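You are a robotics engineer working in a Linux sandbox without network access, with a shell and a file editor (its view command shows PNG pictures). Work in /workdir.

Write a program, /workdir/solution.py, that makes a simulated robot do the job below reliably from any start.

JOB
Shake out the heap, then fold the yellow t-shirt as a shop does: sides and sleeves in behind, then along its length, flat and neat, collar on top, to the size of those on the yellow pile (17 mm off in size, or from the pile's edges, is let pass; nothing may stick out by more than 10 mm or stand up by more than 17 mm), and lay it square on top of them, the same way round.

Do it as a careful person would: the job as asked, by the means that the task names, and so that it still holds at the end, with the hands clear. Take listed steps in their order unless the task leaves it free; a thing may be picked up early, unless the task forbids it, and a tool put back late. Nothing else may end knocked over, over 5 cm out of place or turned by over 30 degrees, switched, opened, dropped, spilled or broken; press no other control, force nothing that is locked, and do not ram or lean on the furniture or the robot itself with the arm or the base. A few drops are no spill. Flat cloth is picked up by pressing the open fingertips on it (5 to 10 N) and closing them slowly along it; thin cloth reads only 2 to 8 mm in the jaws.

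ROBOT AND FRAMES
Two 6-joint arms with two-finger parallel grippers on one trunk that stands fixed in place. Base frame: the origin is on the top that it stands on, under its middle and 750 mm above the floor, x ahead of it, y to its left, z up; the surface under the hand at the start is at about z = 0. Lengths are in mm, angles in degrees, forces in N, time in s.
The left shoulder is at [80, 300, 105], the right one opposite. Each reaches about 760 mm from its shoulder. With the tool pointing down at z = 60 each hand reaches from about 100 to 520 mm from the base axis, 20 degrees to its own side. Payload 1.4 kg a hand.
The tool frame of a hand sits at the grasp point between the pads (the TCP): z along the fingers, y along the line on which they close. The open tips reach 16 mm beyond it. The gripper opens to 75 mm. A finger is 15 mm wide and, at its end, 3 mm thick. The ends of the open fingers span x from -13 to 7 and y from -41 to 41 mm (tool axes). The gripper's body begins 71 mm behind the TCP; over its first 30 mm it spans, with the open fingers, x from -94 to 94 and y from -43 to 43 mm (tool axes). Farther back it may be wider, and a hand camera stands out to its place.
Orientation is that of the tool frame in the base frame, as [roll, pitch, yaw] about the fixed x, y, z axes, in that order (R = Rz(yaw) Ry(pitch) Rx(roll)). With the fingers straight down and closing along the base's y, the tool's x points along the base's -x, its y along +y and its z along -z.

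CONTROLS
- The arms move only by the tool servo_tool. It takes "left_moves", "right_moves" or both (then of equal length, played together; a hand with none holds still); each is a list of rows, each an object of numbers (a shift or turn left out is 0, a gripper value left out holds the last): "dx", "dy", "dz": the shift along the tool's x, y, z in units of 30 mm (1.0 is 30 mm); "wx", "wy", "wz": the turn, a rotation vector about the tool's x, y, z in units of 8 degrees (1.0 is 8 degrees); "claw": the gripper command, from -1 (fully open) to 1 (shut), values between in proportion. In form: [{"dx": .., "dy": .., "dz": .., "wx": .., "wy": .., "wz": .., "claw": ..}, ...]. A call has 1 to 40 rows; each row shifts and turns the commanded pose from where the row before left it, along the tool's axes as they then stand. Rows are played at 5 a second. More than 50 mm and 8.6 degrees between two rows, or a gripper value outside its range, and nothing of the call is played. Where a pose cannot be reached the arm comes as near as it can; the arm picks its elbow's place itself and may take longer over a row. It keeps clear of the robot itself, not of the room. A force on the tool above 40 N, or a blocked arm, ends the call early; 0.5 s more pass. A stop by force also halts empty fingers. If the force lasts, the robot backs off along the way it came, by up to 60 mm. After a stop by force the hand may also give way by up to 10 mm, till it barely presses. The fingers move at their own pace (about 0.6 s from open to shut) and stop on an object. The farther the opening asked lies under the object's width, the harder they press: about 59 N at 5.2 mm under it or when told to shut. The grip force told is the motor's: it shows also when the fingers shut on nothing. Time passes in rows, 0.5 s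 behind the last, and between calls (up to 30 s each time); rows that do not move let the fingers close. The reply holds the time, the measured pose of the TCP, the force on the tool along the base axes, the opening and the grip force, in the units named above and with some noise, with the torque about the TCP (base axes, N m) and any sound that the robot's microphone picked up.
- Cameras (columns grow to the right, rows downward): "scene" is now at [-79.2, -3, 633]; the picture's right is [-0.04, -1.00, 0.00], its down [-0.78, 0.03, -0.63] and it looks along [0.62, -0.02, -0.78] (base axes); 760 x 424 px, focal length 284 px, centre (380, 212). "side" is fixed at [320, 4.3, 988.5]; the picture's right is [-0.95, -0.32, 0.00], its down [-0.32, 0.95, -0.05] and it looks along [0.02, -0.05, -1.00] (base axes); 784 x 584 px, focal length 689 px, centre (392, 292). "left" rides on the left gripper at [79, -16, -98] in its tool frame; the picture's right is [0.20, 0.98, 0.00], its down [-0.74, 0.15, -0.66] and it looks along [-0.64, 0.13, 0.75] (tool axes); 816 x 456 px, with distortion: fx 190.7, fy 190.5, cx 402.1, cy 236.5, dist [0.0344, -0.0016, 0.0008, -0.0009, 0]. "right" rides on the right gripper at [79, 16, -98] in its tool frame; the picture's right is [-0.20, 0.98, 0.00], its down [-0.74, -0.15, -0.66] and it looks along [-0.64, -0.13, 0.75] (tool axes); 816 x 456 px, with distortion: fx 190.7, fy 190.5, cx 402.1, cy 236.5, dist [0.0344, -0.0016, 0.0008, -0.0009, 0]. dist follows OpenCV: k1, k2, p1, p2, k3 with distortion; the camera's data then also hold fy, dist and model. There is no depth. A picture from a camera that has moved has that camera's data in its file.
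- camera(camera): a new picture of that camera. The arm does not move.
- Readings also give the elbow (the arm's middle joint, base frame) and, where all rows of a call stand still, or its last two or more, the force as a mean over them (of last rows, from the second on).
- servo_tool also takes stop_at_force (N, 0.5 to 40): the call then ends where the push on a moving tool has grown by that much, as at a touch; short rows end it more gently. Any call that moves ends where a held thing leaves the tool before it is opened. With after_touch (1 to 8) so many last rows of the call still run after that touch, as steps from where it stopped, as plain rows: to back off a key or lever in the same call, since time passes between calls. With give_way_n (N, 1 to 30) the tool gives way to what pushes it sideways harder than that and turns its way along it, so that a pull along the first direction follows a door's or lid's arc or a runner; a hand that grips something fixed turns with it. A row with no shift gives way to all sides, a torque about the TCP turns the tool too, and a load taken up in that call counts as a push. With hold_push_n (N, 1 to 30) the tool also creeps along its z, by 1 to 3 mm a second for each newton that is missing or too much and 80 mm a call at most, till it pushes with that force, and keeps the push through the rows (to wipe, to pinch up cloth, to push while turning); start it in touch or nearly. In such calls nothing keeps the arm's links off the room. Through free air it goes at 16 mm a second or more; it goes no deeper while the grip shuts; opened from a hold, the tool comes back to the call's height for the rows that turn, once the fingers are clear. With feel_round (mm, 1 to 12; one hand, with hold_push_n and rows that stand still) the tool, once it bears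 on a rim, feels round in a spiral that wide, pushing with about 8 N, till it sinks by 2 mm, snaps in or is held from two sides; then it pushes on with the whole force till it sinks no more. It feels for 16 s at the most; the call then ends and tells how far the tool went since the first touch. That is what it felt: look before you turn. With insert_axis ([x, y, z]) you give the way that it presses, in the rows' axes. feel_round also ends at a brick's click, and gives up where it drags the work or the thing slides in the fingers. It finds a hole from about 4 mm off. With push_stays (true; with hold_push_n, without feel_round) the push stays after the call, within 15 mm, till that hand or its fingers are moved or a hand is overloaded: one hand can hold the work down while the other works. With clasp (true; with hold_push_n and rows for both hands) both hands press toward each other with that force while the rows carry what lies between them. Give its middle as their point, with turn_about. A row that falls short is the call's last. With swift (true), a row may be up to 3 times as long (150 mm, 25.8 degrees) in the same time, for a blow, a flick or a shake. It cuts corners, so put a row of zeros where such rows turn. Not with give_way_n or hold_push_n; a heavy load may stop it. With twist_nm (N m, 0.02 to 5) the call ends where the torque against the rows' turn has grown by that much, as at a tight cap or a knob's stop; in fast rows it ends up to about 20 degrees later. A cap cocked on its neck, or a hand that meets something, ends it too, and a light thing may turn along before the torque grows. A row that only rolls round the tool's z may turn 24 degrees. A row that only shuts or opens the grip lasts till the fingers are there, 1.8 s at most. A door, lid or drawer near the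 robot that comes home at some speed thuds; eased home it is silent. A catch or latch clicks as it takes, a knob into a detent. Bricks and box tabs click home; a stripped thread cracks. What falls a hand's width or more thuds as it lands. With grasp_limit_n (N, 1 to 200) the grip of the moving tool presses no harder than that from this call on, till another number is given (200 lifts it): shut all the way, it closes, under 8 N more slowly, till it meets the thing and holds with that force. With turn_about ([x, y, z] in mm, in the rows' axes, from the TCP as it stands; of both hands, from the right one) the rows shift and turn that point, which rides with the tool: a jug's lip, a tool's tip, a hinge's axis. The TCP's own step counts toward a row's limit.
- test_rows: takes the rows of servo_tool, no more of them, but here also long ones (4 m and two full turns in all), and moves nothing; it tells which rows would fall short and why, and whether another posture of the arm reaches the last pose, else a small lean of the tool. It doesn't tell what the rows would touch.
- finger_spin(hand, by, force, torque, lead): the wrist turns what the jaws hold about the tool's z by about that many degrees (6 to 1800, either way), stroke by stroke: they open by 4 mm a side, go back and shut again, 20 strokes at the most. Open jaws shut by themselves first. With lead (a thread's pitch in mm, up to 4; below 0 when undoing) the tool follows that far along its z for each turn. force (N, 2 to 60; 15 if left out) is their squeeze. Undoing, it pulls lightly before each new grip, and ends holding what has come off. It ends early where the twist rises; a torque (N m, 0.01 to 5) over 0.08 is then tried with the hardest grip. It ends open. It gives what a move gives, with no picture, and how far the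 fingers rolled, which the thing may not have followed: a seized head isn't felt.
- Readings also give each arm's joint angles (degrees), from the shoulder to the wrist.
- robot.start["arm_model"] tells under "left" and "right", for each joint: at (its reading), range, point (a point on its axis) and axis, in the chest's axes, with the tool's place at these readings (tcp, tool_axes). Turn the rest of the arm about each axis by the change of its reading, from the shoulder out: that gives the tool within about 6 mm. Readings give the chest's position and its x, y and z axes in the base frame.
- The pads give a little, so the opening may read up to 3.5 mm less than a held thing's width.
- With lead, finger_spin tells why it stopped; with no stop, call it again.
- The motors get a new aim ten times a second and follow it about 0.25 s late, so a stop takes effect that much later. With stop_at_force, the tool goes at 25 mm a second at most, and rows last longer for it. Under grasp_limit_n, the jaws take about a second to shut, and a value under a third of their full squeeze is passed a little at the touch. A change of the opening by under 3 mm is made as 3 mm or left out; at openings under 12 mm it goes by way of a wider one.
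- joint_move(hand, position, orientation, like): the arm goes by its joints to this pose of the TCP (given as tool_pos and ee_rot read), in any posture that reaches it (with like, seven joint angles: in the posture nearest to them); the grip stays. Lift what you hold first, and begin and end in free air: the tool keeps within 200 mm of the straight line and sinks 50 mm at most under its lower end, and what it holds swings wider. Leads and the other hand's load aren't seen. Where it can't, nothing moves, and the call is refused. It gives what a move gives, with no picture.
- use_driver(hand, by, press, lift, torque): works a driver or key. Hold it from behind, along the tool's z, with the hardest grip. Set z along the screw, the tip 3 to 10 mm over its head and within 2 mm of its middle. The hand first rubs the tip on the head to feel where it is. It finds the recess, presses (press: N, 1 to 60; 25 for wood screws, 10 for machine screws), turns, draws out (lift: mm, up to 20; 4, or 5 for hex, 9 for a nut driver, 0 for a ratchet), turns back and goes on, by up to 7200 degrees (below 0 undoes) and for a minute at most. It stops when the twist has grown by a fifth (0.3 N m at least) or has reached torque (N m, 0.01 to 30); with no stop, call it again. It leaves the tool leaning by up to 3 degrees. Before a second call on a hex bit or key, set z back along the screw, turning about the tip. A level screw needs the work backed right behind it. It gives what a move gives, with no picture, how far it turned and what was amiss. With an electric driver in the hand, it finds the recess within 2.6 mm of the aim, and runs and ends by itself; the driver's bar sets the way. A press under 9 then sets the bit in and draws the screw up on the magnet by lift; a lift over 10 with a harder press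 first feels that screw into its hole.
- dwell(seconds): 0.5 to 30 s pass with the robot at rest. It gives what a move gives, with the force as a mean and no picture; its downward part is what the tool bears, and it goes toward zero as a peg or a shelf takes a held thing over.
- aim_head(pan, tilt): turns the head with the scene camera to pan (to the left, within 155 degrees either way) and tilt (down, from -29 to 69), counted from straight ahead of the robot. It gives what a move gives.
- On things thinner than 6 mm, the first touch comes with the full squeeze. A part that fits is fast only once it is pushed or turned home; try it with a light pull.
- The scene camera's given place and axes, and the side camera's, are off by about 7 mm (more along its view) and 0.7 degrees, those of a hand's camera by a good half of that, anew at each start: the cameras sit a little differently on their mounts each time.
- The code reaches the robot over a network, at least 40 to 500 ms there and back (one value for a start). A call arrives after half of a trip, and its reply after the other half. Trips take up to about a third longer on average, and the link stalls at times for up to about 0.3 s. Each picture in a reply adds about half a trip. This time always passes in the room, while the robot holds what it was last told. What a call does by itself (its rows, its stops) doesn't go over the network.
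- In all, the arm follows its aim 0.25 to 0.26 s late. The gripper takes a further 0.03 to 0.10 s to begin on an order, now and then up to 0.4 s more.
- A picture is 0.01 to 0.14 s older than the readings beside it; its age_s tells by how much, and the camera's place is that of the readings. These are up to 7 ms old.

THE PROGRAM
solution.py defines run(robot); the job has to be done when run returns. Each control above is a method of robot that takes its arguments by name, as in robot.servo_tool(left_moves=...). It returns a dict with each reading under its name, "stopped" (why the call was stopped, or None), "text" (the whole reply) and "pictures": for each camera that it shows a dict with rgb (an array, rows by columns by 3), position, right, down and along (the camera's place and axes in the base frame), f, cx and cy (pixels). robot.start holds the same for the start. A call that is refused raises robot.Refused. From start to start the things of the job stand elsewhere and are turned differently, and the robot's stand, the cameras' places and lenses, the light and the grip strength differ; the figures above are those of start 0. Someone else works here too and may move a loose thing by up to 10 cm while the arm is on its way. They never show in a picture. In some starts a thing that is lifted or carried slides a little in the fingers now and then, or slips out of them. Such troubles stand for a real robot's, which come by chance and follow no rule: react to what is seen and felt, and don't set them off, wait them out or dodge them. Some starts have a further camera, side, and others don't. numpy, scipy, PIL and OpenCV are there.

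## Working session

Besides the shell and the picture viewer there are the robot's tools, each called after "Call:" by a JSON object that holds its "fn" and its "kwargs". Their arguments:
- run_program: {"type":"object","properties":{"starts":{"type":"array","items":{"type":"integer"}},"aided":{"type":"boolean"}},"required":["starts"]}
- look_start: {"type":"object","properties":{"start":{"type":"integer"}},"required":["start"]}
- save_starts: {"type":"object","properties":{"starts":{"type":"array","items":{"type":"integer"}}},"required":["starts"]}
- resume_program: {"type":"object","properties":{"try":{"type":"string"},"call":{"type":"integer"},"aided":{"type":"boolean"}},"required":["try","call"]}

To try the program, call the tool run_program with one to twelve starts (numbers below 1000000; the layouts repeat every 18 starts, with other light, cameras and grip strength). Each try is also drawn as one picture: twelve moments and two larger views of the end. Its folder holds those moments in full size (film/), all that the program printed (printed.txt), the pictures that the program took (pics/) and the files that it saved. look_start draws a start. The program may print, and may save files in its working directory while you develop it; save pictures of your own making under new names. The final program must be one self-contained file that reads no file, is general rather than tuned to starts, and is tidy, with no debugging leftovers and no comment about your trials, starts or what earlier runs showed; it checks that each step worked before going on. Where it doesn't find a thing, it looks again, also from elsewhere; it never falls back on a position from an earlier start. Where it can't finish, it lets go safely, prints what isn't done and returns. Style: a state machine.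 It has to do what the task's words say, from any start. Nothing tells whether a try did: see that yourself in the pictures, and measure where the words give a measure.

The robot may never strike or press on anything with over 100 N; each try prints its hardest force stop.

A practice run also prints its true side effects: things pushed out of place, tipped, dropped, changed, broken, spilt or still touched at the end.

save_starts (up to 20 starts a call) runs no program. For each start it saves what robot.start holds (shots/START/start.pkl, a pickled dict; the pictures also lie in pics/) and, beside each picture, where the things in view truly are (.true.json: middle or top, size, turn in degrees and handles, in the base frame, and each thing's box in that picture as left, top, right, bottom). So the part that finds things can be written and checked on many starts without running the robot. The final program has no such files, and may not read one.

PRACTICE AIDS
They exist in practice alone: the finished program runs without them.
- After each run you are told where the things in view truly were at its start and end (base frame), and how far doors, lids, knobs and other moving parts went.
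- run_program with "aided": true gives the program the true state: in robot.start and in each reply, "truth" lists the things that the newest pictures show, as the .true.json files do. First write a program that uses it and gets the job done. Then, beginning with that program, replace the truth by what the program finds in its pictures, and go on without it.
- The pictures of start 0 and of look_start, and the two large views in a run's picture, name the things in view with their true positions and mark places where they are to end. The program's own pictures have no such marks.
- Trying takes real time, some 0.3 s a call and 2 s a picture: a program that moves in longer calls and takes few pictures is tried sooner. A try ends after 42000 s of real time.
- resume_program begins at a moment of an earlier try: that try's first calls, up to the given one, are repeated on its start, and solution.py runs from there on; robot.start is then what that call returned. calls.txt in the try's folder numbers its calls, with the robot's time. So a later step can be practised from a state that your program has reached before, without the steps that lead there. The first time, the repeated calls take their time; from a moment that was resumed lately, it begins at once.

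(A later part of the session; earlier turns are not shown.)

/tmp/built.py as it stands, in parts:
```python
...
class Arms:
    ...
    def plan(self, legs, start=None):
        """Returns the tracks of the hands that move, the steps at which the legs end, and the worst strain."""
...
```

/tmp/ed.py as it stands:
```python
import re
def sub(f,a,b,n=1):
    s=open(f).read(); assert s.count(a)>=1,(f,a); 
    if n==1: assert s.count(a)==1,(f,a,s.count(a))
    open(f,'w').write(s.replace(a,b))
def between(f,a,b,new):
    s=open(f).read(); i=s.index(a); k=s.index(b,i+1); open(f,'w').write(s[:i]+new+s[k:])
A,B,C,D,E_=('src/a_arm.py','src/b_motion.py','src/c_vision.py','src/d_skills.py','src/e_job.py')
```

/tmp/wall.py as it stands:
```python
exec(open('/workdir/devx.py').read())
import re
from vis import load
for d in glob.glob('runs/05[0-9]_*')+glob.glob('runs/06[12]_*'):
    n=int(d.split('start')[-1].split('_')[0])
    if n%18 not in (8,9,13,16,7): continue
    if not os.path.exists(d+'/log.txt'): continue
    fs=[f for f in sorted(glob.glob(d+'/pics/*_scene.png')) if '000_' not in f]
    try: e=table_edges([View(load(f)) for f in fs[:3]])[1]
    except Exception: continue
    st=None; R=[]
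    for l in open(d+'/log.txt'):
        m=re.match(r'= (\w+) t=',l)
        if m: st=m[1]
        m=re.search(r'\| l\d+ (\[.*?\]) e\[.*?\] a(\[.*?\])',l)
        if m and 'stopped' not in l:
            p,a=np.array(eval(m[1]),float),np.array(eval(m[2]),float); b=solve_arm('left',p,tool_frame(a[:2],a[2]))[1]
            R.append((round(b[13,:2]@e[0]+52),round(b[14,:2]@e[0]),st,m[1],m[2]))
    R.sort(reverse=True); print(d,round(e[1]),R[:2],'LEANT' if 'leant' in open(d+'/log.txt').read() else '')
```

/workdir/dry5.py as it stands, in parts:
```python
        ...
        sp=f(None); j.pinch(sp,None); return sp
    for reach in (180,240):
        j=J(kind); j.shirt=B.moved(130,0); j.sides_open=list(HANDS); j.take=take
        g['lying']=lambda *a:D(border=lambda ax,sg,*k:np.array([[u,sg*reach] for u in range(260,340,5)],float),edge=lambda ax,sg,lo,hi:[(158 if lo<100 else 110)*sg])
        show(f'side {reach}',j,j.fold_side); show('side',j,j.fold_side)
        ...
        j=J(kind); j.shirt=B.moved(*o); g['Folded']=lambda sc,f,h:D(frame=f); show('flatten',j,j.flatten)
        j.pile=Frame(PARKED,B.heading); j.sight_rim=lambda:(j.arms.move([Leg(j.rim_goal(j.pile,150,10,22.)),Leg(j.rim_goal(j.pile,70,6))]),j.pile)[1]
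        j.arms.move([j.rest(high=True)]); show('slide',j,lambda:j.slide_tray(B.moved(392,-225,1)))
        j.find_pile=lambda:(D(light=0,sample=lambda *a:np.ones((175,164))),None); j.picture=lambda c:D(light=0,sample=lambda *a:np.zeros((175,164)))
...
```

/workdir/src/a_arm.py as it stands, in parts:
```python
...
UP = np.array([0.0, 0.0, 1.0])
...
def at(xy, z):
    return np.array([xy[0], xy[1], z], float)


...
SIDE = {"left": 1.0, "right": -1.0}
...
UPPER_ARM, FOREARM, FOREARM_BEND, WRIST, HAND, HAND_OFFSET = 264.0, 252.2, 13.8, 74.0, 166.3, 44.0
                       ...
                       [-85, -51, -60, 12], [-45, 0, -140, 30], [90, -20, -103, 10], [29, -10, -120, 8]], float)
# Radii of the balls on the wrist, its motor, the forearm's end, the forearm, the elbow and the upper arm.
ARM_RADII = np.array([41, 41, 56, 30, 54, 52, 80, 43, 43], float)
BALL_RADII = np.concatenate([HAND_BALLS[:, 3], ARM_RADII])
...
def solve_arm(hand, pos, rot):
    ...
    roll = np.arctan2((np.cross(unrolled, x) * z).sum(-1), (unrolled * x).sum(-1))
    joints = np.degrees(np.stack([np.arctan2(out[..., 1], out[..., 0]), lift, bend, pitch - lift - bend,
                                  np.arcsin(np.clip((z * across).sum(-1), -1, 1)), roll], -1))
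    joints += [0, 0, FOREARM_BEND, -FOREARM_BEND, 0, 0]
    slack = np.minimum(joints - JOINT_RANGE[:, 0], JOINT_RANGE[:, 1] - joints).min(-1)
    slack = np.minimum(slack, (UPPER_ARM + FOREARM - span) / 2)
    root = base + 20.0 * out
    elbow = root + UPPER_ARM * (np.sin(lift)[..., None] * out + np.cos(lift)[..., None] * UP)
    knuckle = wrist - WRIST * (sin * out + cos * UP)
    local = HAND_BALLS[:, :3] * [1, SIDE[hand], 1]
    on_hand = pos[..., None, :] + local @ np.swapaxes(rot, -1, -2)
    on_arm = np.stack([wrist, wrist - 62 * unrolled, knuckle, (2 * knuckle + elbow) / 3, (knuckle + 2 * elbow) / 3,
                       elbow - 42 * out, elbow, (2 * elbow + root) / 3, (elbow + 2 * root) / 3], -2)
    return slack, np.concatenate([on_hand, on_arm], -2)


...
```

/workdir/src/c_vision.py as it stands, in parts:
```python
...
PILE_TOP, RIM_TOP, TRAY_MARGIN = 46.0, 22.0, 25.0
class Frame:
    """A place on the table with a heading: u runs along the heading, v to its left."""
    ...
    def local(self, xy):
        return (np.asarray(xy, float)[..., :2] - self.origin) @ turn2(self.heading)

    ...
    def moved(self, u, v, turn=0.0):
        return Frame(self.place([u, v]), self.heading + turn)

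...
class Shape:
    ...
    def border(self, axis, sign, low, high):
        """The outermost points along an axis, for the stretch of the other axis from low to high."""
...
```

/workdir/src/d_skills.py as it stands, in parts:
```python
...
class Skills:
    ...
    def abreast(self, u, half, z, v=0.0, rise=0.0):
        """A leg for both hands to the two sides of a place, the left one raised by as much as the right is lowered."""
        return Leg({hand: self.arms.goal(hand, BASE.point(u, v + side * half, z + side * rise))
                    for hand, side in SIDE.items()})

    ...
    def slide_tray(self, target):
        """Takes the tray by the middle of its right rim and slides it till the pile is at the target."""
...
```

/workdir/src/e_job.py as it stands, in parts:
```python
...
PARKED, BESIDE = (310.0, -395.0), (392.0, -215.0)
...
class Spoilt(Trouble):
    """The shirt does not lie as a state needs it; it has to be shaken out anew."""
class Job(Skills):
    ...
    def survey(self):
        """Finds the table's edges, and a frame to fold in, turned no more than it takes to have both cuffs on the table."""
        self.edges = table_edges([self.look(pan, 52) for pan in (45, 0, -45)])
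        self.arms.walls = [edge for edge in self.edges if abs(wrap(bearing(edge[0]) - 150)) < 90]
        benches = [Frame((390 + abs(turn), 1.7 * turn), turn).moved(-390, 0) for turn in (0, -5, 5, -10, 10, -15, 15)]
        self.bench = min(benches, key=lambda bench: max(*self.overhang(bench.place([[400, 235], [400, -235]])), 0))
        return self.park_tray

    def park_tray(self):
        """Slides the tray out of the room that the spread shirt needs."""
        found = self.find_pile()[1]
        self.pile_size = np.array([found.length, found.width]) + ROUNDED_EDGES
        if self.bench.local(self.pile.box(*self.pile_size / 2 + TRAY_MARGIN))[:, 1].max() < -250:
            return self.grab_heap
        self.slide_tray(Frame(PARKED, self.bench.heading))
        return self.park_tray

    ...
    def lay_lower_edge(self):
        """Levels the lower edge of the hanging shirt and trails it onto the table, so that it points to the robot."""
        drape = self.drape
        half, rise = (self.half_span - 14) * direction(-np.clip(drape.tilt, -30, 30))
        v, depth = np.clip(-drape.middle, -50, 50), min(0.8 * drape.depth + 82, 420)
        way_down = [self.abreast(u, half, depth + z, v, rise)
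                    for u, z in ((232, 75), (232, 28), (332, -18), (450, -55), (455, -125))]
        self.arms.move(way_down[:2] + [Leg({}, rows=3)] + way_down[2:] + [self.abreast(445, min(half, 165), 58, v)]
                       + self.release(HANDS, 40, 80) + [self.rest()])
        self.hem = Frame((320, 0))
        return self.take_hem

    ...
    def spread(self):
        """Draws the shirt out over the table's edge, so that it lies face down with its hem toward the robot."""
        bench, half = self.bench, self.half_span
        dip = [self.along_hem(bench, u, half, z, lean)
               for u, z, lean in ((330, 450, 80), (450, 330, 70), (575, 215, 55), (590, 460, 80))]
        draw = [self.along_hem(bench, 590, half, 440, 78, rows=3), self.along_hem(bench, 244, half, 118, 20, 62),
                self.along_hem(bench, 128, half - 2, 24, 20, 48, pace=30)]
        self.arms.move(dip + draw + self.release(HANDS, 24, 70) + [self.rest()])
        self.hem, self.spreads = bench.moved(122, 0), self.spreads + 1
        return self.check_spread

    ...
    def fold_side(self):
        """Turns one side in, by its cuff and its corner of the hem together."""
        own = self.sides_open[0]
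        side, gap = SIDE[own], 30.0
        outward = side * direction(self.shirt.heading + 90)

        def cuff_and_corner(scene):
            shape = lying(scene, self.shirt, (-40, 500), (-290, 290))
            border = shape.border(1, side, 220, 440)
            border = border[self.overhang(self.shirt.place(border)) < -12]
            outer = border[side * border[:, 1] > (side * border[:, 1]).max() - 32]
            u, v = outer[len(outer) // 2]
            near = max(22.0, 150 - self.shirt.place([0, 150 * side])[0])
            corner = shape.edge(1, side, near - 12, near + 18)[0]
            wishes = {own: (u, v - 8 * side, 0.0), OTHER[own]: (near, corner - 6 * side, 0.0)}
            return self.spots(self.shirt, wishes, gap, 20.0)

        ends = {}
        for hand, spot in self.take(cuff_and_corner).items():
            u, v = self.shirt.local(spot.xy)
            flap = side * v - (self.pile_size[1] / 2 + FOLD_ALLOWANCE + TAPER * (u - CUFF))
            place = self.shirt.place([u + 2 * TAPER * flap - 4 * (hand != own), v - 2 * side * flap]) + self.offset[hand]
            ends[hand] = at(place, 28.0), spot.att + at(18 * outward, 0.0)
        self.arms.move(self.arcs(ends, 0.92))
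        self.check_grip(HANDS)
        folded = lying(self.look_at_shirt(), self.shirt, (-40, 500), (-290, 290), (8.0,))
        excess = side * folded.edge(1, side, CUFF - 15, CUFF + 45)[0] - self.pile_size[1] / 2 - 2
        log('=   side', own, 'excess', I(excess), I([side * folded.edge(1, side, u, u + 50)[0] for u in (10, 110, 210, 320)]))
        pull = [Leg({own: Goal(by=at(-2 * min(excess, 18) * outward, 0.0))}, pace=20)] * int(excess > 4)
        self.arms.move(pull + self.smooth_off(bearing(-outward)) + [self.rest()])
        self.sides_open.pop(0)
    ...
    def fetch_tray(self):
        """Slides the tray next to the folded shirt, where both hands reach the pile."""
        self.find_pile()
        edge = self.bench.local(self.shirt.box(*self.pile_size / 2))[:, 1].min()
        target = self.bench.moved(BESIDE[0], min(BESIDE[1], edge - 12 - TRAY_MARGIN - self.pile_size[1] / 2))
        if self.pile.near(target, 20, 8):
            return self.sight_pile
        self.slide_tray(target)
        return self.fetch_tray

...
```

```bash
cd /workdir && python - <<'E'
exec(open('/tmp/ed.py').read())
sub(A,"54, 52, 80, 43, 43]","54, 54, 80, 43, 43]")
sub(A,"""    knuckle = wrist - WRIST""","""    crook = (lift + bend + np.radians(FOREARM_BEND - 90))[..., None]
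    heel = elbow + 60.0 * (np.sin(crook) * out + np.cos(crook) * UP)
    knuckle = wrist - WRIST""")
sub(A,"elbow - 42 * out, elbow,","heel, elbow,")
sub(A,"the forearm's end, the forearm, the elbow and the upper arm.","the forearm from its end to its heel, the elbow and the upper arm.")
sub(E_,"Frame((390 + abs(turn), 1.7 * turn), turn)","Frame((390 + 1.7 * abs(turn), -2.3 * turn), turn)")
sub(E_,"self.slide_tray(Frame(PARKED, self.bench.heading))","self.slide_tray(self.bench.moved(*PARKED))")
sub(E_,"""        target = self.bench.moved(BESIDE[0], min(BESIDE[1], edge - 12 - TRAY_MARGIN - self.pile_size[1] / 2))
""","""        u, v = self.bench.local(BESIDE)
        target = self.bench.moved(u, min(v, edge - 12 - TRAY_MARGIN - self.pile_size[1] / 2))
""")
sub(E_,"((330, 450, 80), (450, 330, 70)","((350, 450, 80), (460, 330, 70)")
sub(E_,"""            outer = border[side * border[:, 1] > (side * border[:, 1]).max() - 32]
""","""            outer = border[side * border[:, 1] > (side * border[:, 1]).max(initial=0) - 32]
            if not len(outer):
                raise Spoilt("the sleeve does not lie on the table")
""")
s=open('dry5.py').read()
s=s.replace("j.pile=Frame(PARKED,B.heading)","j.pile=B.moved(*PARKED)").replace("B.moved(392,-225,1)","B.moved(B.local(BESIDE)[0],-225,1)").replace("range(260,340,5)","range(240,340,5)").replace("for reach in (180,240):","for reach in (180,220):")
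open('dry5.py','w').write(s)
E
python /tmp/wall.py | cut -c1-200 | grep -v spread; python dry5.py 2>&1 | cut -c1-200 | grep -v "^hang\|  stretch\|  trade"
```

```text
runs/052_start139 431 [(355, 333, 'fold_length', '[121,60,48]', '[6,-19,-73]'), (350, 298, 'sight_pile', '[331,319,230]', '[26,2,4]')] 
runs/050_start139 432 [(340, 292, 'stack', '[270,319,400]', '[62,6,5]'), (303, 270, 'stack', '[304,67,62]', '[4,-23,-90]')] 
runs/051_start139 433 [(349, 298, 'sight_pile', '[330,322,231]', '[26,2,4]'), (340, 291, 'sight_pile', '[269,319,397]', '[62,6,5]')] 
runs/058_start153 431 [(353, 334, 'stack', '[276,63,58]', '[33,-28,-91]'), (349, 297, 'sight_pile', '[329,321,228]', '[26,2,4]')] 
runs/057_start153 430 [(356, 336, 'stack', '[275,64,60]', '[33,-28,-92]'), (350, 299, 'stack', '[331,321,225]', '[21,2,4]')] 
runs/054_start139 431 [(367, 310, 'stack', '[373,80,283]', '[43,-24,-97]'), (362, 339, 'stack', '[257,71,64]', '[28,-24,-93]')] 
runs/059_start153 430 [(372, 353, 'stack', '[277,63,58]', '[32,-39,-94]'), (359, 345, 'stack', '[268,69,29]', '[32,-39,-94]')] 
runs/062_start171 427 [(386, 311, 'trade', '[352,67,513]', '[68,-55,-39]'), (385, 309, 'trade', '[351,66,516]', '[68,-55,-39]')] LEANT
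===== plain [0, 0] 0.0
lay 240 0 215 6.5s
lay 225 4 260 6.7s
lay 150 0 420 0.0s STRAIN 1.59 [left 14/93 [232, 136, 493, 95, -91, 4] slack 35 body 134] STRAIN 1.59 [left 14/102 [232, 136, 493, 95, -91, 4] slack 35 body 134] STRAIN 1.59 [left 14/110 [232, 136, 49
lay 165 30 390 8.3s
lay 165 -30 330 0.0s STRAIN 3.08 [left 20/100 [232, 81, 482, 72, -91, -4] slack 42 body 183] STRAIN 3.08 [left 20/108 [232, 81, 482, 72, -91, -4] slack 42 body 183] STRAIN 3.08 [left 20/116 [232, 81, 
lay 220 0 340 6.7s
lay 220 20 400 7.3s
lay 190 -24 300 8.3s
turn_over 16.1s
spread 12.0s
take [330, -110] 66.0 [[0, 0, -24], [4, -3, 136]] 13.3s
take [330, 0] 0.0 [[0, 0, -90], [0, 0, 90]] 10.3s
take [122, 0] 0.0 [[-3, 4, -60], [7, 7, 45]] 9.9s
side 180 12.5s
side 12.7s
side 220 13.1s
side 13.7s
len ((3, -20), (0, -10)) 16.2s
len ((0, 0), (0, 0)) 16.4s STRAIN 0.47 [left 29/30 [144, 60, 49, -11, -36, -107] slack 33 body 52]
len ((-12, -8), (-10, 12)) 16.6s
len ((5, 10), (5, -10)) 16.2s STRAIN 0.58 [left 28/29 [149, 72, 49, -11, -35, -107] slack 33 body 57]
flatten 16.0s
slide 9.8s
sight 22.5s
stack 18.8s
pats 43.8s STRAIN 0.55 [right 6/8 [485, -221, 66, 0, 0, 11] slack 3 body 63]
above 6.0s
flatten 15.6s
slide 9.8s
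sight 22.5s
stack 18.8s
pats 43.8s STRAIN 0.55 [right 6/8 [485, -221, 66, 0, 0, 11] slack 3 body 63]
above 6.0s
===== slant [39, -135] 15.0
lay 240 0 215 7.7s STRAIN 0.56 [right 18/76 [232, -226, 317, 41, 18, -25] slack 8 body 116]
lay 225 4 260 7.7s STRAIN 0.47 [right 18/78 [232, -202, 356, 42, 24, -18] slack 4 body 112]
lay 150 0 420 8.1s
lay 165 30 390 0.0s STRAIN 1.61 [right 15/100 [232, -81, 544, 101, 129, 52] slack -4 body 157] STRAIN 1.61 [right 15/108 [232, -81, 544, 101, 129, 52] slack -4 body 157] STRAIN 1.61 [right 15/116 [232
lay 165 -30 330 8.1s STRAIN 0.57 [right 16/91 [232, -181, 346, 37, 26, -1] slack 6 body 102]
lay 220 0 340 7.7s
lay 220 20 400 0.0s STRAIN 1.51 [right 20/96 [232, -154, 500, 121, 103, -8] slack -4 body 95] STRAIN 1.51 [right 20/105 [232, -154, 500, 121, 103, -8] slack -4 body 95] STRAIN 1.51 [right 20/112 [232,
lay 190 -24 300 7.9s STRAIN 0.50 [right 18/88 [232, -209, 314, 34, 18, 4] slack 3 body 82]
turn_over 16.1s
spread 11.0s
take [330, -110] 66.0 [[0, 0, -24], [4, -3, 136]] 13.3s
take [330, 0] 0.0 [[0, 0, -90], [0, 0, 90]] 10.3s
take [157, -104] 15.0 [[0, 0, -60], [-1, -5, 75]] 10.5s
side 180 11.9s
side 0.0s STRAIN 2.23 [left 49/50 [225, -243, 49, 41, -8, -5] slack 1 body -22] STRAIN 2.23 [left 61/62 [225, -243, 49, 41, -8, -5] slack 1 body -22] STRAIN 2.23 [left 69/70 [225, -243, 49, 41, -8, -5
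side 220 12.5s
side 15.1s STRAIN 0.85 [left 47/48 [225, -243, 49, -5, -15, 35] slack 1 body 55] STRAIN 0.85 [left 59/60 [225, -243, 49, -5, -15, 35] slack 1 body 55] STRAIN 0.85 [left 67/68 [225, -243, 49, -5, -15, 
len ((3, -20), (0, -10)) 17.0s STRAIN 0.47 [right 5/6 [178, -158, 12, -23, 34, 124] slack 18 body 10] STRAIN 0.47 [right 0/4 [178, -158, 12, -23, 34, 124] slack 18 body 10]
len ((0, 0), (0, 0)) 16.8s
len ((-12, -8), (-10, 12)) 17.2s STRAIN 0.52 [right 5/6 [178, -156, 12, -25, 36, 124] slack 15 body 11] STRAIN 0.52 [right 0/4 [178, -156, 12, -25, 36, 124] slack 15 body 11]
len ((5, 10), (5, -10)) 16.8s
flatten 15.4s
slide 9.8s
sight 22.7s
stack 19.4s
pats 44.6s STRAIN 0.48 [right 5/8 [499, -185, 78, 4, 2, 26] slack 4 body 63]
above 5.6s
flatten 15.6s
slide 9.8s
sight 22.7s
stack 19.2s
pats 44.6s STRAIN 0.48 [right 5/8 [499, -185, 78, 4, 2, 26] slack 4 body 63]
above 5.6s
```

```bash
cd /workdir && python - <<'E'
exec(open('/tmp/ed.py').read())
sub(E_,"Frame((390 + 1.7 * abs(turn), -2.3 * turn), turn)","Frame((390 + abs(turn), -1.5 * turn), turn)")
sub(E_,"OTHER[own]: (near, corner - 6 * side, 0.0)}","OTHER[own]: (near, corner - 6 * side, -askew)}")
sub(E_,"""        side, gap = SIDE[own], 30.0
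""","""        side, gap, askew = SIDE[own], 30.0, self.bench.heading
""")
sub(E_,"spot.att + at(18 * outward, 0.0)","spot.att + at(18 * outward, 2 * askew * (hand != own))")
sub(E_,"""        way_down = [self.abreast(u, half, depth + z, v, rise)
                    for u, z in ((232, 75), (232, 28), (332, -18), (450, -55), (455, -125))]
""","""        for near in (232, 256, 280, 304):
            way_down = [self.abreast(u, half, depth + z, v, rise)
                        for u, z in ((near + 20, 75), (near, 28), (near + 100, -18), (450, -55), (455, -125))]
            if self.arms.plan(way_down[:3])[2] < 0.4:
                break
        log('=   lay from', near)
""")
E
python dry5.py 2>&1 | cut -c1-220 | grep -v "^hang\|  stretch\|  trade"; grep "lay from" /tmp/f_start0/log.txt | tr '\n' ' '
```

```text
===== plain [0, 0] 0.0
lay 240 0 215 6.3s
lay 225 4 260 6.5s
lay 150 0 420 7.5s STRAIN 1.21 [left 14/35 [250, 136, 489, 93, -80, 7] slack 37 body 163]
lay 165 30 390 8.3s
lay 165 -30 330 7.7s STRAIN 2.83 [left 19/36 [245, 81, 481, 73, -85, -2] slack 44 body 198]
lay 220 0 340 6.5s
lay 220 20 400 7.1s
lay 190 -24 300 8.1s
turn_over 16.1s
spread 12.0s
take [330, -110] 66.0 [[0, 0, -24], [4, -3, 136]] 13.3s
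take [330, 0] 0.0 [[0, 0, -90], [0, 0, 90]] 10.3s
take [122, 0] 0.0 [[-3, 4, -60], [7, 7, 45]] 9.9s
side 180 12.5s
side 12.7s
side 220 13.1s
side 13.7s
len ((3, -20), (0, -10)) 16.2s
len ((0, 0), (0, 0)) 16.4s STRAIN 0.47 [left 29/30 [144, 60, 49, -11, -36, -107] slack 33 body 52]
len ((-12, -8), (-10, 12)) 16.6s
len ((5, 10), (5, -10)) 16.2s STRAIN 0.58 [left 28/29 [149, 72, 49, -11, -35, -107] slack 33 body 57]
flatten 16.0s
slide 9.8s
sight 22.5s
stack 18.8s
pats 43.8s STRAIN 0.55 [right 6/8 [485, -221, 66, 0, 0, 11] slack 3 body 63]
above 6.0s
flatten 15.6s
slide 9.8s
sight 22.5s
stack 18.8s
pats 43.8s STRAIN 0.55 [right 6/8 [485, -221, 66, 0, 0, 11] slack 3 body 63]
above 6.0s
===== slant [28, -123] 15.0
lay 240 0 215 6.7s
lay 225 4 260 6.3s
lay 150 0 420 8.1s
lay 165 30 390 7.3s STRAIN 1.41 [right 25/34 [232, -81, 498, 88, 112, 100] slack 23 body 127]
lay 165 -30 330 7.3s
lay 220 0 340 7.5s
lay 220 20 400 6.7s STRAIN 1.51 [right 19/34 [232, -154, 500, 121, 103, -8] slack -4 body 95] STRAIN 2.06 [right 14/35 [276, -154, 547, 138, 94, 32] slack -7 body 152] STRAIN 1.72 [right 24/33 [280, -154, 500, 119, 79, -
lay 190 -24 300 6.9s
turn_over 16.1s
spread 11.2s
take [330, -110] 66.0 [[0, 0, -24], [4, -3, 136]] 13.3s
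take [330, 0] 0.0 [[0, 0, -90], [0, 0, 90]] 10.3s
take [146, -92] 15.0 [[0, 0, -45], [-3, -10, 75]] 11.1s STRAIN 0.68 [right 4/5 [183, -229, 15, -3, -10, 75] slack 32 body 6] STRAIN 0.68 [right 0/4 [183, -229, 15, -3, -10, 75] slack 32 body 6]
side 180 11.7s
side 0.0s STRAIN 2.09 STRAIN 2.09 STRAIN 2.09 STRAIN 2.09 TROUBLE no clear way for the arm
side 220 12.3s
side 0.0s STRAIN 1.79 STRAIN 1.79 STRAIN 1.79 STRAIN 1.79 TROUBLE no clear way for the arm
len ((3, -20), (0, -10)) 17.0s STRAIN 0.78 [right 4/5 [167, -146, 12, -23, 34, 124] slack 24 body 4] STRAIN 0.78 [right 0/4 [167, -146, 12, -23, 34, 124] slack 24 body 4]
len ((0, 0), (0, 0)) 17.0s
len ((-12, -8), (-10, 12)) 17.2s STRAIN 0.71 [right 5/6 [168, -144, 12, -25, 36, 124] slack 21 body 5] STRAIN 0.71 [right 0/4 [168, -144, 12, -25, 36, 124] slack 21 body 5]
len ((5, 10), (5, -10)) 16.8s
flatten 15.6s
slide 9.8s
sight 22.7s
stack 19.6s
pats 44.4s
above 5.6s
flatten 15.4s
slide 9.8s
sight 22.7s
stack 19.2s
pats 44.4s
above 5.6s
=   lay from 232 =   lay from 232 =   lay from 256 =   lay from 232 =   lay from 256 =   lay from 232 =   lay from 232 =   lay from 232 =   lay from 256 =   lay from 256 =   lay from 232 =   lay from 256 =   lay from 232 =   lay from 232 =   lay from 304 =   lay from 256 
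```

```bash
cd /workdir && ls && wc -l src/*.py && cat src/a_arm.py src/b_motion.py
```

```text
__pycache__
build.py
chk.py
cls.py
compl.py
dev.py
devx.py
dry.py
dry2.py
dry3.py
dry4.py
dry5.py
dryx.py
ends.py
fake.py
fitballs.py
foldv.py
hangs.py
hangv.py
held.py
hemall.py
hemstat.py
hemv.py
hs.py
kin.py
kintest.py
last.py
lastpics.py
layv.py
montage.py
ov.py
pics
pics.py
probe.py
pt.py
runs
seqv.py
sheet.py
shots
show.py
sidev.py
sl.sh
slots
slv.py
solution.py
src
stackv.py
stages.py
start0
stereo.py
sumlog.py
t1.py
t2.py
t3.py
t4.py
t5.py
t6.py
t7.py
t8.py
tops.py
touchz.py
v
vis.py
  138 src/a_arm.py
  249 src/b_motion.py
  286 src/c_vision.py
  339 src/d_skills.py
  528 src/e_job.py
 1540 total
"""Shakes out a heaped t-shirt, folds it as a shop does and lays it on the pile of folded ones."""
import cv2
import numpy as np
from scipy import ndimage
from scipy.spatial.transform import Rotation

# ------------------------------------------------------------------ geometry

UP = np.array([0.0, 0.0, 1.0])


def unit(v):
    v = np.asarray(v, float)
    return v / np.maximum(np.linalg.norm(v, axis=-1, keepdims=True), 1e-9)


def direction(degrees):
    return np.array([np.cos(np.radians(degrees)), np.sin(np.radians(degrees))])


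def bearing(v):
    return float(np.degrees(np.arctan2(v[1], v[0])))


def wrap(degrees):
    return (degrees + 180.0) % 360.0 - 180.0


def at(xy, z):
    return np.array([xy[0], xy[1], z], float)


def turn2(degrees):
    c, s = direction(degrees)
    return np.array([[c, -s], [s, c]])


def rotation(vectors):
    """Rotation matrices for an array of rotation vectors in degrees."""
    vectors = np.asarray(vectors, float)
    return Rotation.from_rotvec(vectors.reshape(-1, 3), degrees=True).as_matrix().reshape(vectors.shape + (3,))


def rotation_vector(matrices):
    return Rotation.from_matrix(matrices).as_rotvec(degrees=True)


def attitude(heading, lean=0.0, toward=None):
    """A hand's attitude: the swing of its fingertips from straight down (x, y), and its heading.

    The fingers close across the heading, and the hand's camera rides behind it."""
    return np.append(lean * direction(heading if toward is None else toward), heading)


def tool_frame(swing, heading):
    nil = np.zeros_like(swing[..., 0])
    lean = rotation(np.stack([swing[..., 1], -swing[..., 0], nil], -1))
    return lean @ (rotation(np.asarray(heading)[..., None] * UP) * [-1, 1, -1])


def attitude_of(frame):
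    z = frame[:, 2]
    swing = unit(z[:2]) * np.degrees(np.arccos(np.clip(-z[2], -1, 1)))
    return np.append(swing, bearing(-tool_frame(swing, 0.0).T[0] @ frame[:, :2] * [-1, -1]))


# ------------------------------------------------------------------ the arms

HANDS = ("left", "right")
SIDE = {"left": 1.0, "right": -1.0}
OTHER = {"left": "right", "right": "left"}
UPPER_ARM, FOREARM, FOREARM_BEND, WRIST, HAND, HAND_OFFSET = 264.0, 252.2, 13.8, 74.0, 166.3, 44.0
JOINT_RANGE = np.array([[-148, 148], [-88, 118], [2, 175], [-88, 88], [-88, 88], [-118, 118]], float)
TIP = 16.0
# Balls (x, y, z, radius) that cover the gripper and its camera, in the left tool's frame.
HAND_BALLS = np.array([[-4, 0, 8, 10], [-8, 53, -36, 11], [-12, -52, -28, 14], [-82, 46, -57, 11],
                       [-85, -51, -60, 12], [-45, 0, -140, 30], [90, -20, -103, 10], [29, -10, -120, 8]], float)
# Radii of the balls on the wrist, its motor, the forearm from its end to its heel, the elbow and the upper arm.
ARM_RADII = np.array([41, 41, 56, 30, 54, 54, 80, 43, 43], float)
BALL_RADII = np.concatenate([HAND_BALLS[:, 3], ARM_RADII])


def shoulder(hand):
    return np.array([60.0, 300.0 * SIDE[hand], 105.0])


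def solve_arm(hand, pos, rot):
    """For arrays of tool poses: the room left to the joint limits, and the balls that cover the arm."""
    x, z = rot[..., 0], rot[..., 2]
    base = shoulder(hand)
    wrist = pos - HAND * z - HAND_OFFSET * x
    w = wrist - base
    out = unit(w * [1, 1, 0])
    across = np.stack([-out[..., 1], out[..., 0], out[..., 2]], -1)
    pitch = np.arctan2((z * out).sum(-1), z[..., 2])
    pitch = np.where(pitch < -np.pi / 2, pitch + 2 * np.pi, pitch)
    sin, cos = np.sin(pitch)[..., None], np.cos(pitch)[..., None]
    r = (w * out).sum(-1) - 20.0 - WRIST * sin[..., 0]
    h = w[..., 2] - WRIST * cos[..., 0]
    span = np.hypot(r, h)
    bend = np.arccos(np.clip((span ** 2 - UPPER_ARM ** 2 - FOREARM ** 2) / (2 * UPPER_ARM * FOREARM), -1, 1))
    lift = np.arctan2(r, h) - np.arctan2(FOREARM * np.sin(bend), UPPER_ARM + FOREARM * np.cos(bend))
    unrolled = cos * out - sin * UP
    roll = np.arctan2((np.cross(unrolled, x) * z).sum(-1), (unrolled * x).sum(-1))
    joints = np.degrees(np.stack([np.arctan2(out[..., 1], out[..., 0]), lift, bend, pitch - lift - bend,
                                  np.arcsin(np.clip((z * across).sum(-1), -1, 1)), roll], -1))
    joints += [0, 0, FOREARM_BEND, -FOREARM_BEND, 0, 0]
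    slack = np.minimum(joints - JOINT_RANGE[:, 0], JOINT_RANGE[:, 1] - joints).min(-1)
    slack = np.minimum(slack, (UPPER_ARM + FOREARM - span) / 2)
    root = base + 20.0 * out
    elbow = root + UPPER_ARM * (np.sin(lift)[..., None] * out + np.cos(lift)[..., None] * UP)
    crook = (lift + bend + np.radians(FOREARM_BEND - 90))[..., None]
    heel = elbow + 60.0 * (np.sin(crook) * out + np.cos(crook) * UP)
    knuckle = wrist - WRIST * (sin * out + cos * UP)
    local = HAND_BALLS[:, :3] * [1, SIDE[hand], 1]
    on_hand = pos[..., None, :] + local @ np.swapaxes(rot, -1, -2)
    on_arm = np.stack([wrist, wrist - 62 * unrolled, knuckle, (2 * knuckle + elbow) / 3, (knuckle + 2 * elbow) / 3,
                       heel, elbow, (2 * elbow + root) / 3, (elbow + 2 * root) / 3], -2)
    return slack, np.concatenate([on_hand, on_arm], -2)


def body_gap(hand, balls):
    """Distance of an arm from the head's post, the arms' bases and plates, and its own upper arm."""
    n = len(HAND_BALLS)
    x, y, z = balls[..., 0], balls[..., 1], balls[..., 2]
    post = np.minimum(np.hypot(x + 0.3 * z, y) - 34, np.sqrt(x * x + y * y + np.maximum(z - 71, 0) ** 2) - 48)
    ahead, above = (x - 60) ** 2, np.maximum(z - 95, 0) ** 2
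    plates = np.sqrt(ahead + np.maximum(abs(abs(y) - 300) - 87, 0) ** 2 + z * z) - 68
    other = np.sqrt(ahead + (y + 300 * SIDE[hand]) ** 2 + above) - 73
    own = np.sqrt(ahead + (y - 300 * SIDE[hand]) ** 2 + above) - 73
    gap = (np.minimum(post, other) - BALL_RADII).min(-1)
    gap = np.minimum(gap, (np.minimum(own, plates) - BALL_RADII)[..., :n + 3].min(-1))
    return np.minimum(gap, ball_gap(balls[..., :n, :], balls[..., -3:, :], BALL_RADII[:n], BALL_RADII[-3:]))


def ball_gap(a, b, radii_a=BALL_RADII, radii_b=BALL_RADII):
    square = (a * a).sum(-1)[..., :, None] + (b * b).sum(-1)[..., None, :] - 2 * a @ np.swapaxes(b, -1, -2)
    return (np.sqrt(np.maximum(square, 0)) - radii_a[:, None] - radii_b).min((-1, -2))


# ------------------------------------------------------------------ moving

OPEN_GAP = 75.0
EXTRA_LEAN = np.arange(-30.0, 116.0, 5.0)
EXTRA_TWIST = np.arange(-48.0, 49.0, 8.0)
SLACK_WANTED, GAP_WANTED = 7.0, 18.0
DETOURS = ((130.0, 20.0), (200.0, 60.0), (60.0, 110.0))


class Trouble(Exception):
    """A step did not work; the state machine looks afresh."""


class Blocked(Trouble):
    """The arms have no clear way for a move."""


class Goal:
    """Where a hand is to be at the end of a leg. What is None stays; a firm attitude is not to be bent."""

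    def __init__(self, pos=None, att=None, gap=None, firm=False, by=(0.0, 0.0, 0.0)):
        self.pos, self.att, self.gap, self.firm, self.by = pos, att, gap, firm, by

    def pose_from(self, pos, att):
        return (pos if self.pos is None else self.pos) + self.by, att if self.att is None else self.att


class Leg:
    """A straight piece of a move, for one or both hands, at so many mm a row. A free leg may take a detour."""

    def __init__(self, goals, pace=46.0, rows=1, free=False):
        self.goals, self.pace, self.rows, self.free = goals, pace, rows, free


def radial(hand, pos):
    return unit(np.asarray(pos)[..., :2] - shoulder(hand)[:2])


def rows_needed(track, pace):
    """For each step of a track, the share of a row that its shift or its turn takes."""
    frames = tool_frame(track[:, 3:5], track[:, 5])
    turns = np.linalg.norm(rotation_vector(np.swapaxes(frames[:-1], 1, 2) @ frames[1:]), axis=1)
    return np.maximum(np.linalg.norm(np.diff(track[:, :3], axis=0), axis=1) / pace, turns / 8.3)


class Arms:
    """Plans and plays moves in the base frame, and keeps track of the commanded poses."""

    def __init__(self, robot):
        self.robot = robot
        self.reading = robot.start
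        self.pos, self.att = {}, {}
        self.gap = {hand: OPEN_GAP if self.opening(hand) > 20 else 0.0 for hand in HANDS}
        self.walls = []
        for hand in HANDS:
            self.adopt_reading(hand)

    def tcp(self, hand):
        return np.array(self.reading[hand + "_tool_pos"], float)

    def frame(self, hand):
        return Rotation.from_euler("xyz", self.reading[hand + "_ee_rot"], degrees=True).as_matrix()

    def opening(self, hand):
        return self.reading[hand + "_finger_gap"]

    def balls(self, hand):
        return solve_arm(hand, self.tcp(hand), self.frame(hand))[1]

    def adopt_reading(self, hand):
        self.pos[hand], self.att[hand] = self.tcp(hand), attitude_of(self.frame(hand))

    def strain(self, hand, pos, frame, other=None):
        """How far poses fall short of the wanted room to the joint limits, the robot and the room; 0 is fine."""
        slack, balls = solve_arm(hand, pos, frame)
        gap = body_gap(hand, balls)
        if other is not None:
            gap = np.minimum(gap, ball_gap(balls, other))
        gap = np.minimum(gap, (balls[..., 3:, 2] - BALL_RADII[3:]).min(-1))
        for normal, offset in self.walls:
            gap = np.minimum(gap, (offset - balls[..., :2] @ normal - np.minimum(BALL_RADII, 56)).min(-1))
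        return np.maximum(np.maximum((SLACK_WANTED - slack) / SLACK_WANTED, (GAP_WANTED - gap) / GAP_WANTED), 0)

    def leaned_clear(self, hand, pos, att, way):
        """The attitude with the least lean added in a direction that leaves the arm clear."""
        leans = np.arange(0, 120, 2.5)
        swings = att[:2] + leans[:, None] * way
        strain = self.strain(hand, pos, tool_frame(swings, np.full(len(leans), att[2])))
        return np.append(swings[np.argmin(strain + 2e-3 * leans)], att[2])

    def goal(self, hand, pos):
        """A goal at which the hand leans away from its shoulder, the more the higher it is."""
        return Goal(pos, attitude(bearing(radial(hand, pos)), max(0.21 * (pos[2] - 105), 10.0)))

    def stance(self, wishes, play=45.0):
        """For hands that are to pinch at (place, heading): the nearest clear attitudes with level fingertips."""
        turns, leans = (a.ravel() for a in np.meshgrid(np.linspace(-play, play, 19), np.arange(-10.0, 51.0, 5.0)))
        options = []
        for hand, (xy, heading) in wishes.items():
            atts = np.array([attitude(heading + turn, lean) for turn, lean in zip(turns, leans)])
            frames = tool_frame(atts[:, :2], atts[:, 2])
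            strain = np.max([self.strain(hand, at(xy, z), frames) for z in (TIP, 55.0)], 0)
            cost = 12 * strain + 12 * strain ** 2 + (turns / 30) ** 2 + (leans / 30) ** 2
            best = np.argsort(cost)[:170]
            options.append((atts[best], cost[best], solve_arm(hand, at(xy, TIP), frames[best])[1]))
        if len(options) == 1:
            return dict(zip(wishes, options[0][0]))
        (atts, cost, balls), (other_atts, other_cost, other_balls) = options
        crowding = np.maximum(1.4 - ball_gap(balls[:, None], other_balls) / GAP_WANTED, 0)
        total = cost[:, None] + other_cost + 12 * crowding + 12 * crowding ** 2
        first, second = np.unravel_index(total.argmin(), total.shape)
        return dict(zip(wishes, (atts[first], other_atts[second])))

    def sample(self, legs, start):
        """Cuts legs into short steps: for each hand the positions, the attitudes wished and their firmness."""
        hands = [hand for hand in HANDS if any(hand in leg.goals for leg in legs)]
        track = {hand: [np.concatenate([*start[hand], [1.0]])] for hand in hands}
        ends = []
        for leg in legs:
            last, new = {hand: track[hand][-1] for hand in hands}, {}
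            for hand in hands:
                goal = leg.goals.get(hand, Goal(firm=last[hand][6] > 0))
                new[hand] = np.concatenate([*goal.pose_from(last[hand][:3], last[hand][3:6]), [float(goal.firm)]])
                if not goal.firm:
                    new[hand][3:6] = self.leaned_clear(hand, new[hand][:3], new[hand][3:6], radial(hand, new[hand]))
                was, now = (bearing(radial(hand, row[:3])) for row in (last[hand], new[hand]))
                new[hand][5] = last[hand][5] + wrap(now - was) + wrap(new[hand][5] - now) - wrap(last[hand][5] - was)
            steps = int(max(max(np.linalg.norm(new[hand][:3] - last[hand][:3]) / 14,
                                np.linalg.norm(new[hand][3:6] - last[hand][3:6]) / 7) for hand in hands)) + 1
            for hand in hands:
                rows = np.linspace(last[hand], new[hand], steps + 1)[1:]
                rows[:-1, 6] = min(last[hand][6], new[hand][6]) if len(ends) else 0.0
                track[hand].extend(rows)
            ends.append(len(track[hands[0]]) - 1)
        return {hand: np.array(rows) for hand, rows in track.items()}, ends

    def ease(self, hand, track, other):
        """Leans and twists the hand along a track, as little as will keep the arm clear."""
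        pos, att = track[:, :3], track[:, 3:6]
        if self.strain(hand, pos, tool_frame(att[:, :2], att[:, 2]), other)[1:].max() == 0:
            return att
        out = radial(hand, pos)
        swing = att[:, None, None, :2] + EXTRA_LEAN[:, None, None] * out[:, None, None, :]
        frames = tool_frame(swing, att[:, None, None, 2] + EXTRA_TWIST).astype(np.float32)
        strain = self.strain(hand, pos[:, None, None, :], frames, None if other is None else other[:, None, None])
        bent = (EXTRA_LEAN[:, None] / 40) ** 2 + (EXTRA_TWIST / 25) ** 2
        cost = 40 * strain + 60 * strain ** 2 + bent * (1 + 3000 * track[:, 6, None, None])
        total, moves = cost[0] + 1e6 * bent, []
        shifts = [(i, j) for i in (0, -1, 1) for j in (0, -1, 1)]
        for step_cost in cost[1:]:
            padded = np.pad(total, 1, constant_values=1e12)
            options = np.stack([padded[1 + i:1 + i + bent.shape[0], 1 + j:1 + j + bent.shape[1]]
                                + 0.3 * (abs(i) + abs(j)) for i, j in shifts])
            moves.append(options.argmin(0))
            total = options.min(0) + step_cost
        cells = [np.array(np.unravel_index(total.argmin(), total.shape))]
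        for move in moves[::-1]:
            cells.append(cells[-1] + shifts[move[tuple(cells[-1])]])
        cells = np.array(cells[::-1])
        extra = np.stack([EXTRA_LEAN[cells[:, 0]], EXTRA_TWIST[cells[:, 1]]], -1)
        loose = np.flatnonzero(track[:-1, 6] == 0)
        extra[loose] = (extra[loose - 1] + 2 * extra[loose] + extra[loose + 1]) / 4
        return att + np.column_stack([extra[:, :1] * out, extra[:, 1]])

    def plan(self, legs, start=None):
        """Returns the tracks of the hands that move, the steps at which the legs end, and the worst strain."""
        start = start or {hand: (self.pos[hand], self.att[hand]) for hand in HANDS}
        tracks, ends = self.sample(legs, start)

        def arm_along(hand):
            if hand not in tracks:
                pos, att = start[hand]
                return np.repeat(solve_arm(hand, pos, tool_frame(att[:2], att[2]))[1][None], ends[-1] + 1, 0)
            track = tracks[hand]
            return solve_arm(hand, track[:, :3], tool_frame(track[:, 3:5], track[:, 5]))[1]

        for order, hand in enumerate(tracks):
            other = None if order == 0 and len(tracks) == 2 else arm_along(OTHER[hand])
            tracks[hand][:, 3:6] = self.ease(hand, tracks[hand], other)
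        worst = 0.0
        for hand, track in tracks.items():
            strain = self.strain(hand, track[:, :3], tool_frame(track[:, 3:5], track[:, 5]), arm_along(OTHER[hand]))
            worst = max(worst, float(np.where(strain > strain[0], strain, np.minimum(strain, 0.9))[1:].max()))
        return tracks, ends, worst

    def with_detours(self, legs, ahead, above):
        """The legs with a waypoint put into each free one, ahead of and above its end that is nearer the arm's base."""
        places, result = {hand: (self.pos[hand], self.att[hand]) for hand in HANDS}, []
        for leg in legs:
            ends = {hand: goal.pose_from(*places[hand]) for hand, goal in leg.goals.items()}
            if leg.free:
                nearer = {hand: min(places[hand], end, key=lambda pose: np.linalg.norm(pose[0] - shoulder(hand)))
                          for hand, end in ends.items()}
                result.append(Leg({hand: Goal(pos + [ahead, 0, above], att) for hand, (pos, att) in nearer.items()}))
            result.append(leg)
            places.update(ends)
        return result

    def move(self, legs, **options):
        tracks, ends, strain = self.plan(legs)
        direct = legs
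        for detour in DETOURS if any(leg.free for leg in legs) else ():
            if strain > 0.6:
                longer = self.with_detours(direct, *detour)
                plan = self.plan(longer)
                if plan[2] < strain:
                    legs, (tracks, ends, strain) = longer, plan
        if strain > 1.3:
            raise Blocked("no clear way for the arm")
        rows = {hand: [] for hand in tracks}
        first = 0
        for leg, last in zip(legs, ends):
            effort = np.max([rows_needed(track[first:last + 1], leg.pace) for track in tracks.values()], 0)
            clock = np.concatenate([[0], np.cumsum(effort + 1e-6)])
            count = max(leg.rows, int(np.ceil(clock[-1] - 1e-3)))
            for hand, track in tracks.items():
                goal = leg.goals.get(hand, Goal())
                gaps = np.linspace(self.gap[hand], self.gap[hand] if goal.gap is None else goal.gap, count + 1)[1:]
                for moment, gap in zip(np.linspace(0, clock[-1], count + 1)[1:], gaps):
                    pose = np.array([np.interp(moment, clock, track[first:last + 1, k]) for k in range(6)])
                    rows[hand].append(self.row_to(hand, pose[:3], pose[3:], gap))
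            first = last
        self.play(rows, **options)

    def row_to(self, hand, pos, att, gap):
        frame = tool_frame(self.att[hand][:2], self.att[hand][2])
        shift = frame.T @ (pos - self.pos[hand]) / 30.0
        turn = rotation_vector(frame.T @ tool_frame(att[:2], att[2])) / 8.0
        self.pos[hand], self.att[hand], self.gap[hand] = pos, att, gap
        values = [*shift, *turn, 1.0 - 2.0 * gap / OPEN_GAP]
        return {key: float(value) for key, value in zip(("dx", "dy", "dz", "wx", "wy", "wz", "claw"), values)}

    def play(self, rows, **options):
        count = len(next(iter(rows.values())))
        for first in range(0, count, 40):
            moves = {hand + "_moves": part[first:first + 40] for hand, part in rows.items()}
            self.reading = self.robot.servo_tool(**moves, **options)
            if self.reading["stopped"]:
                break
        pressing = {hand: self.pos[hand][2] < self.tcp(hand)[2] and self.pos[hand][2] < 70 for hand in rows}
        astray = [hand for hand in rows
                  if np.linalg.norm(self.tcp(hand) - self.pos[hand]) > (45 if pressing[hand] else 38)]
        if self.reading["stopped"] or astray:
            for hand in rows:
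                self.adopt_reading(hand)
                self.gap[hand] = self.opening(hand) if self.opening(hand) > 18 else 0.0
            raise Trouble("a move ended short of its goal")
```

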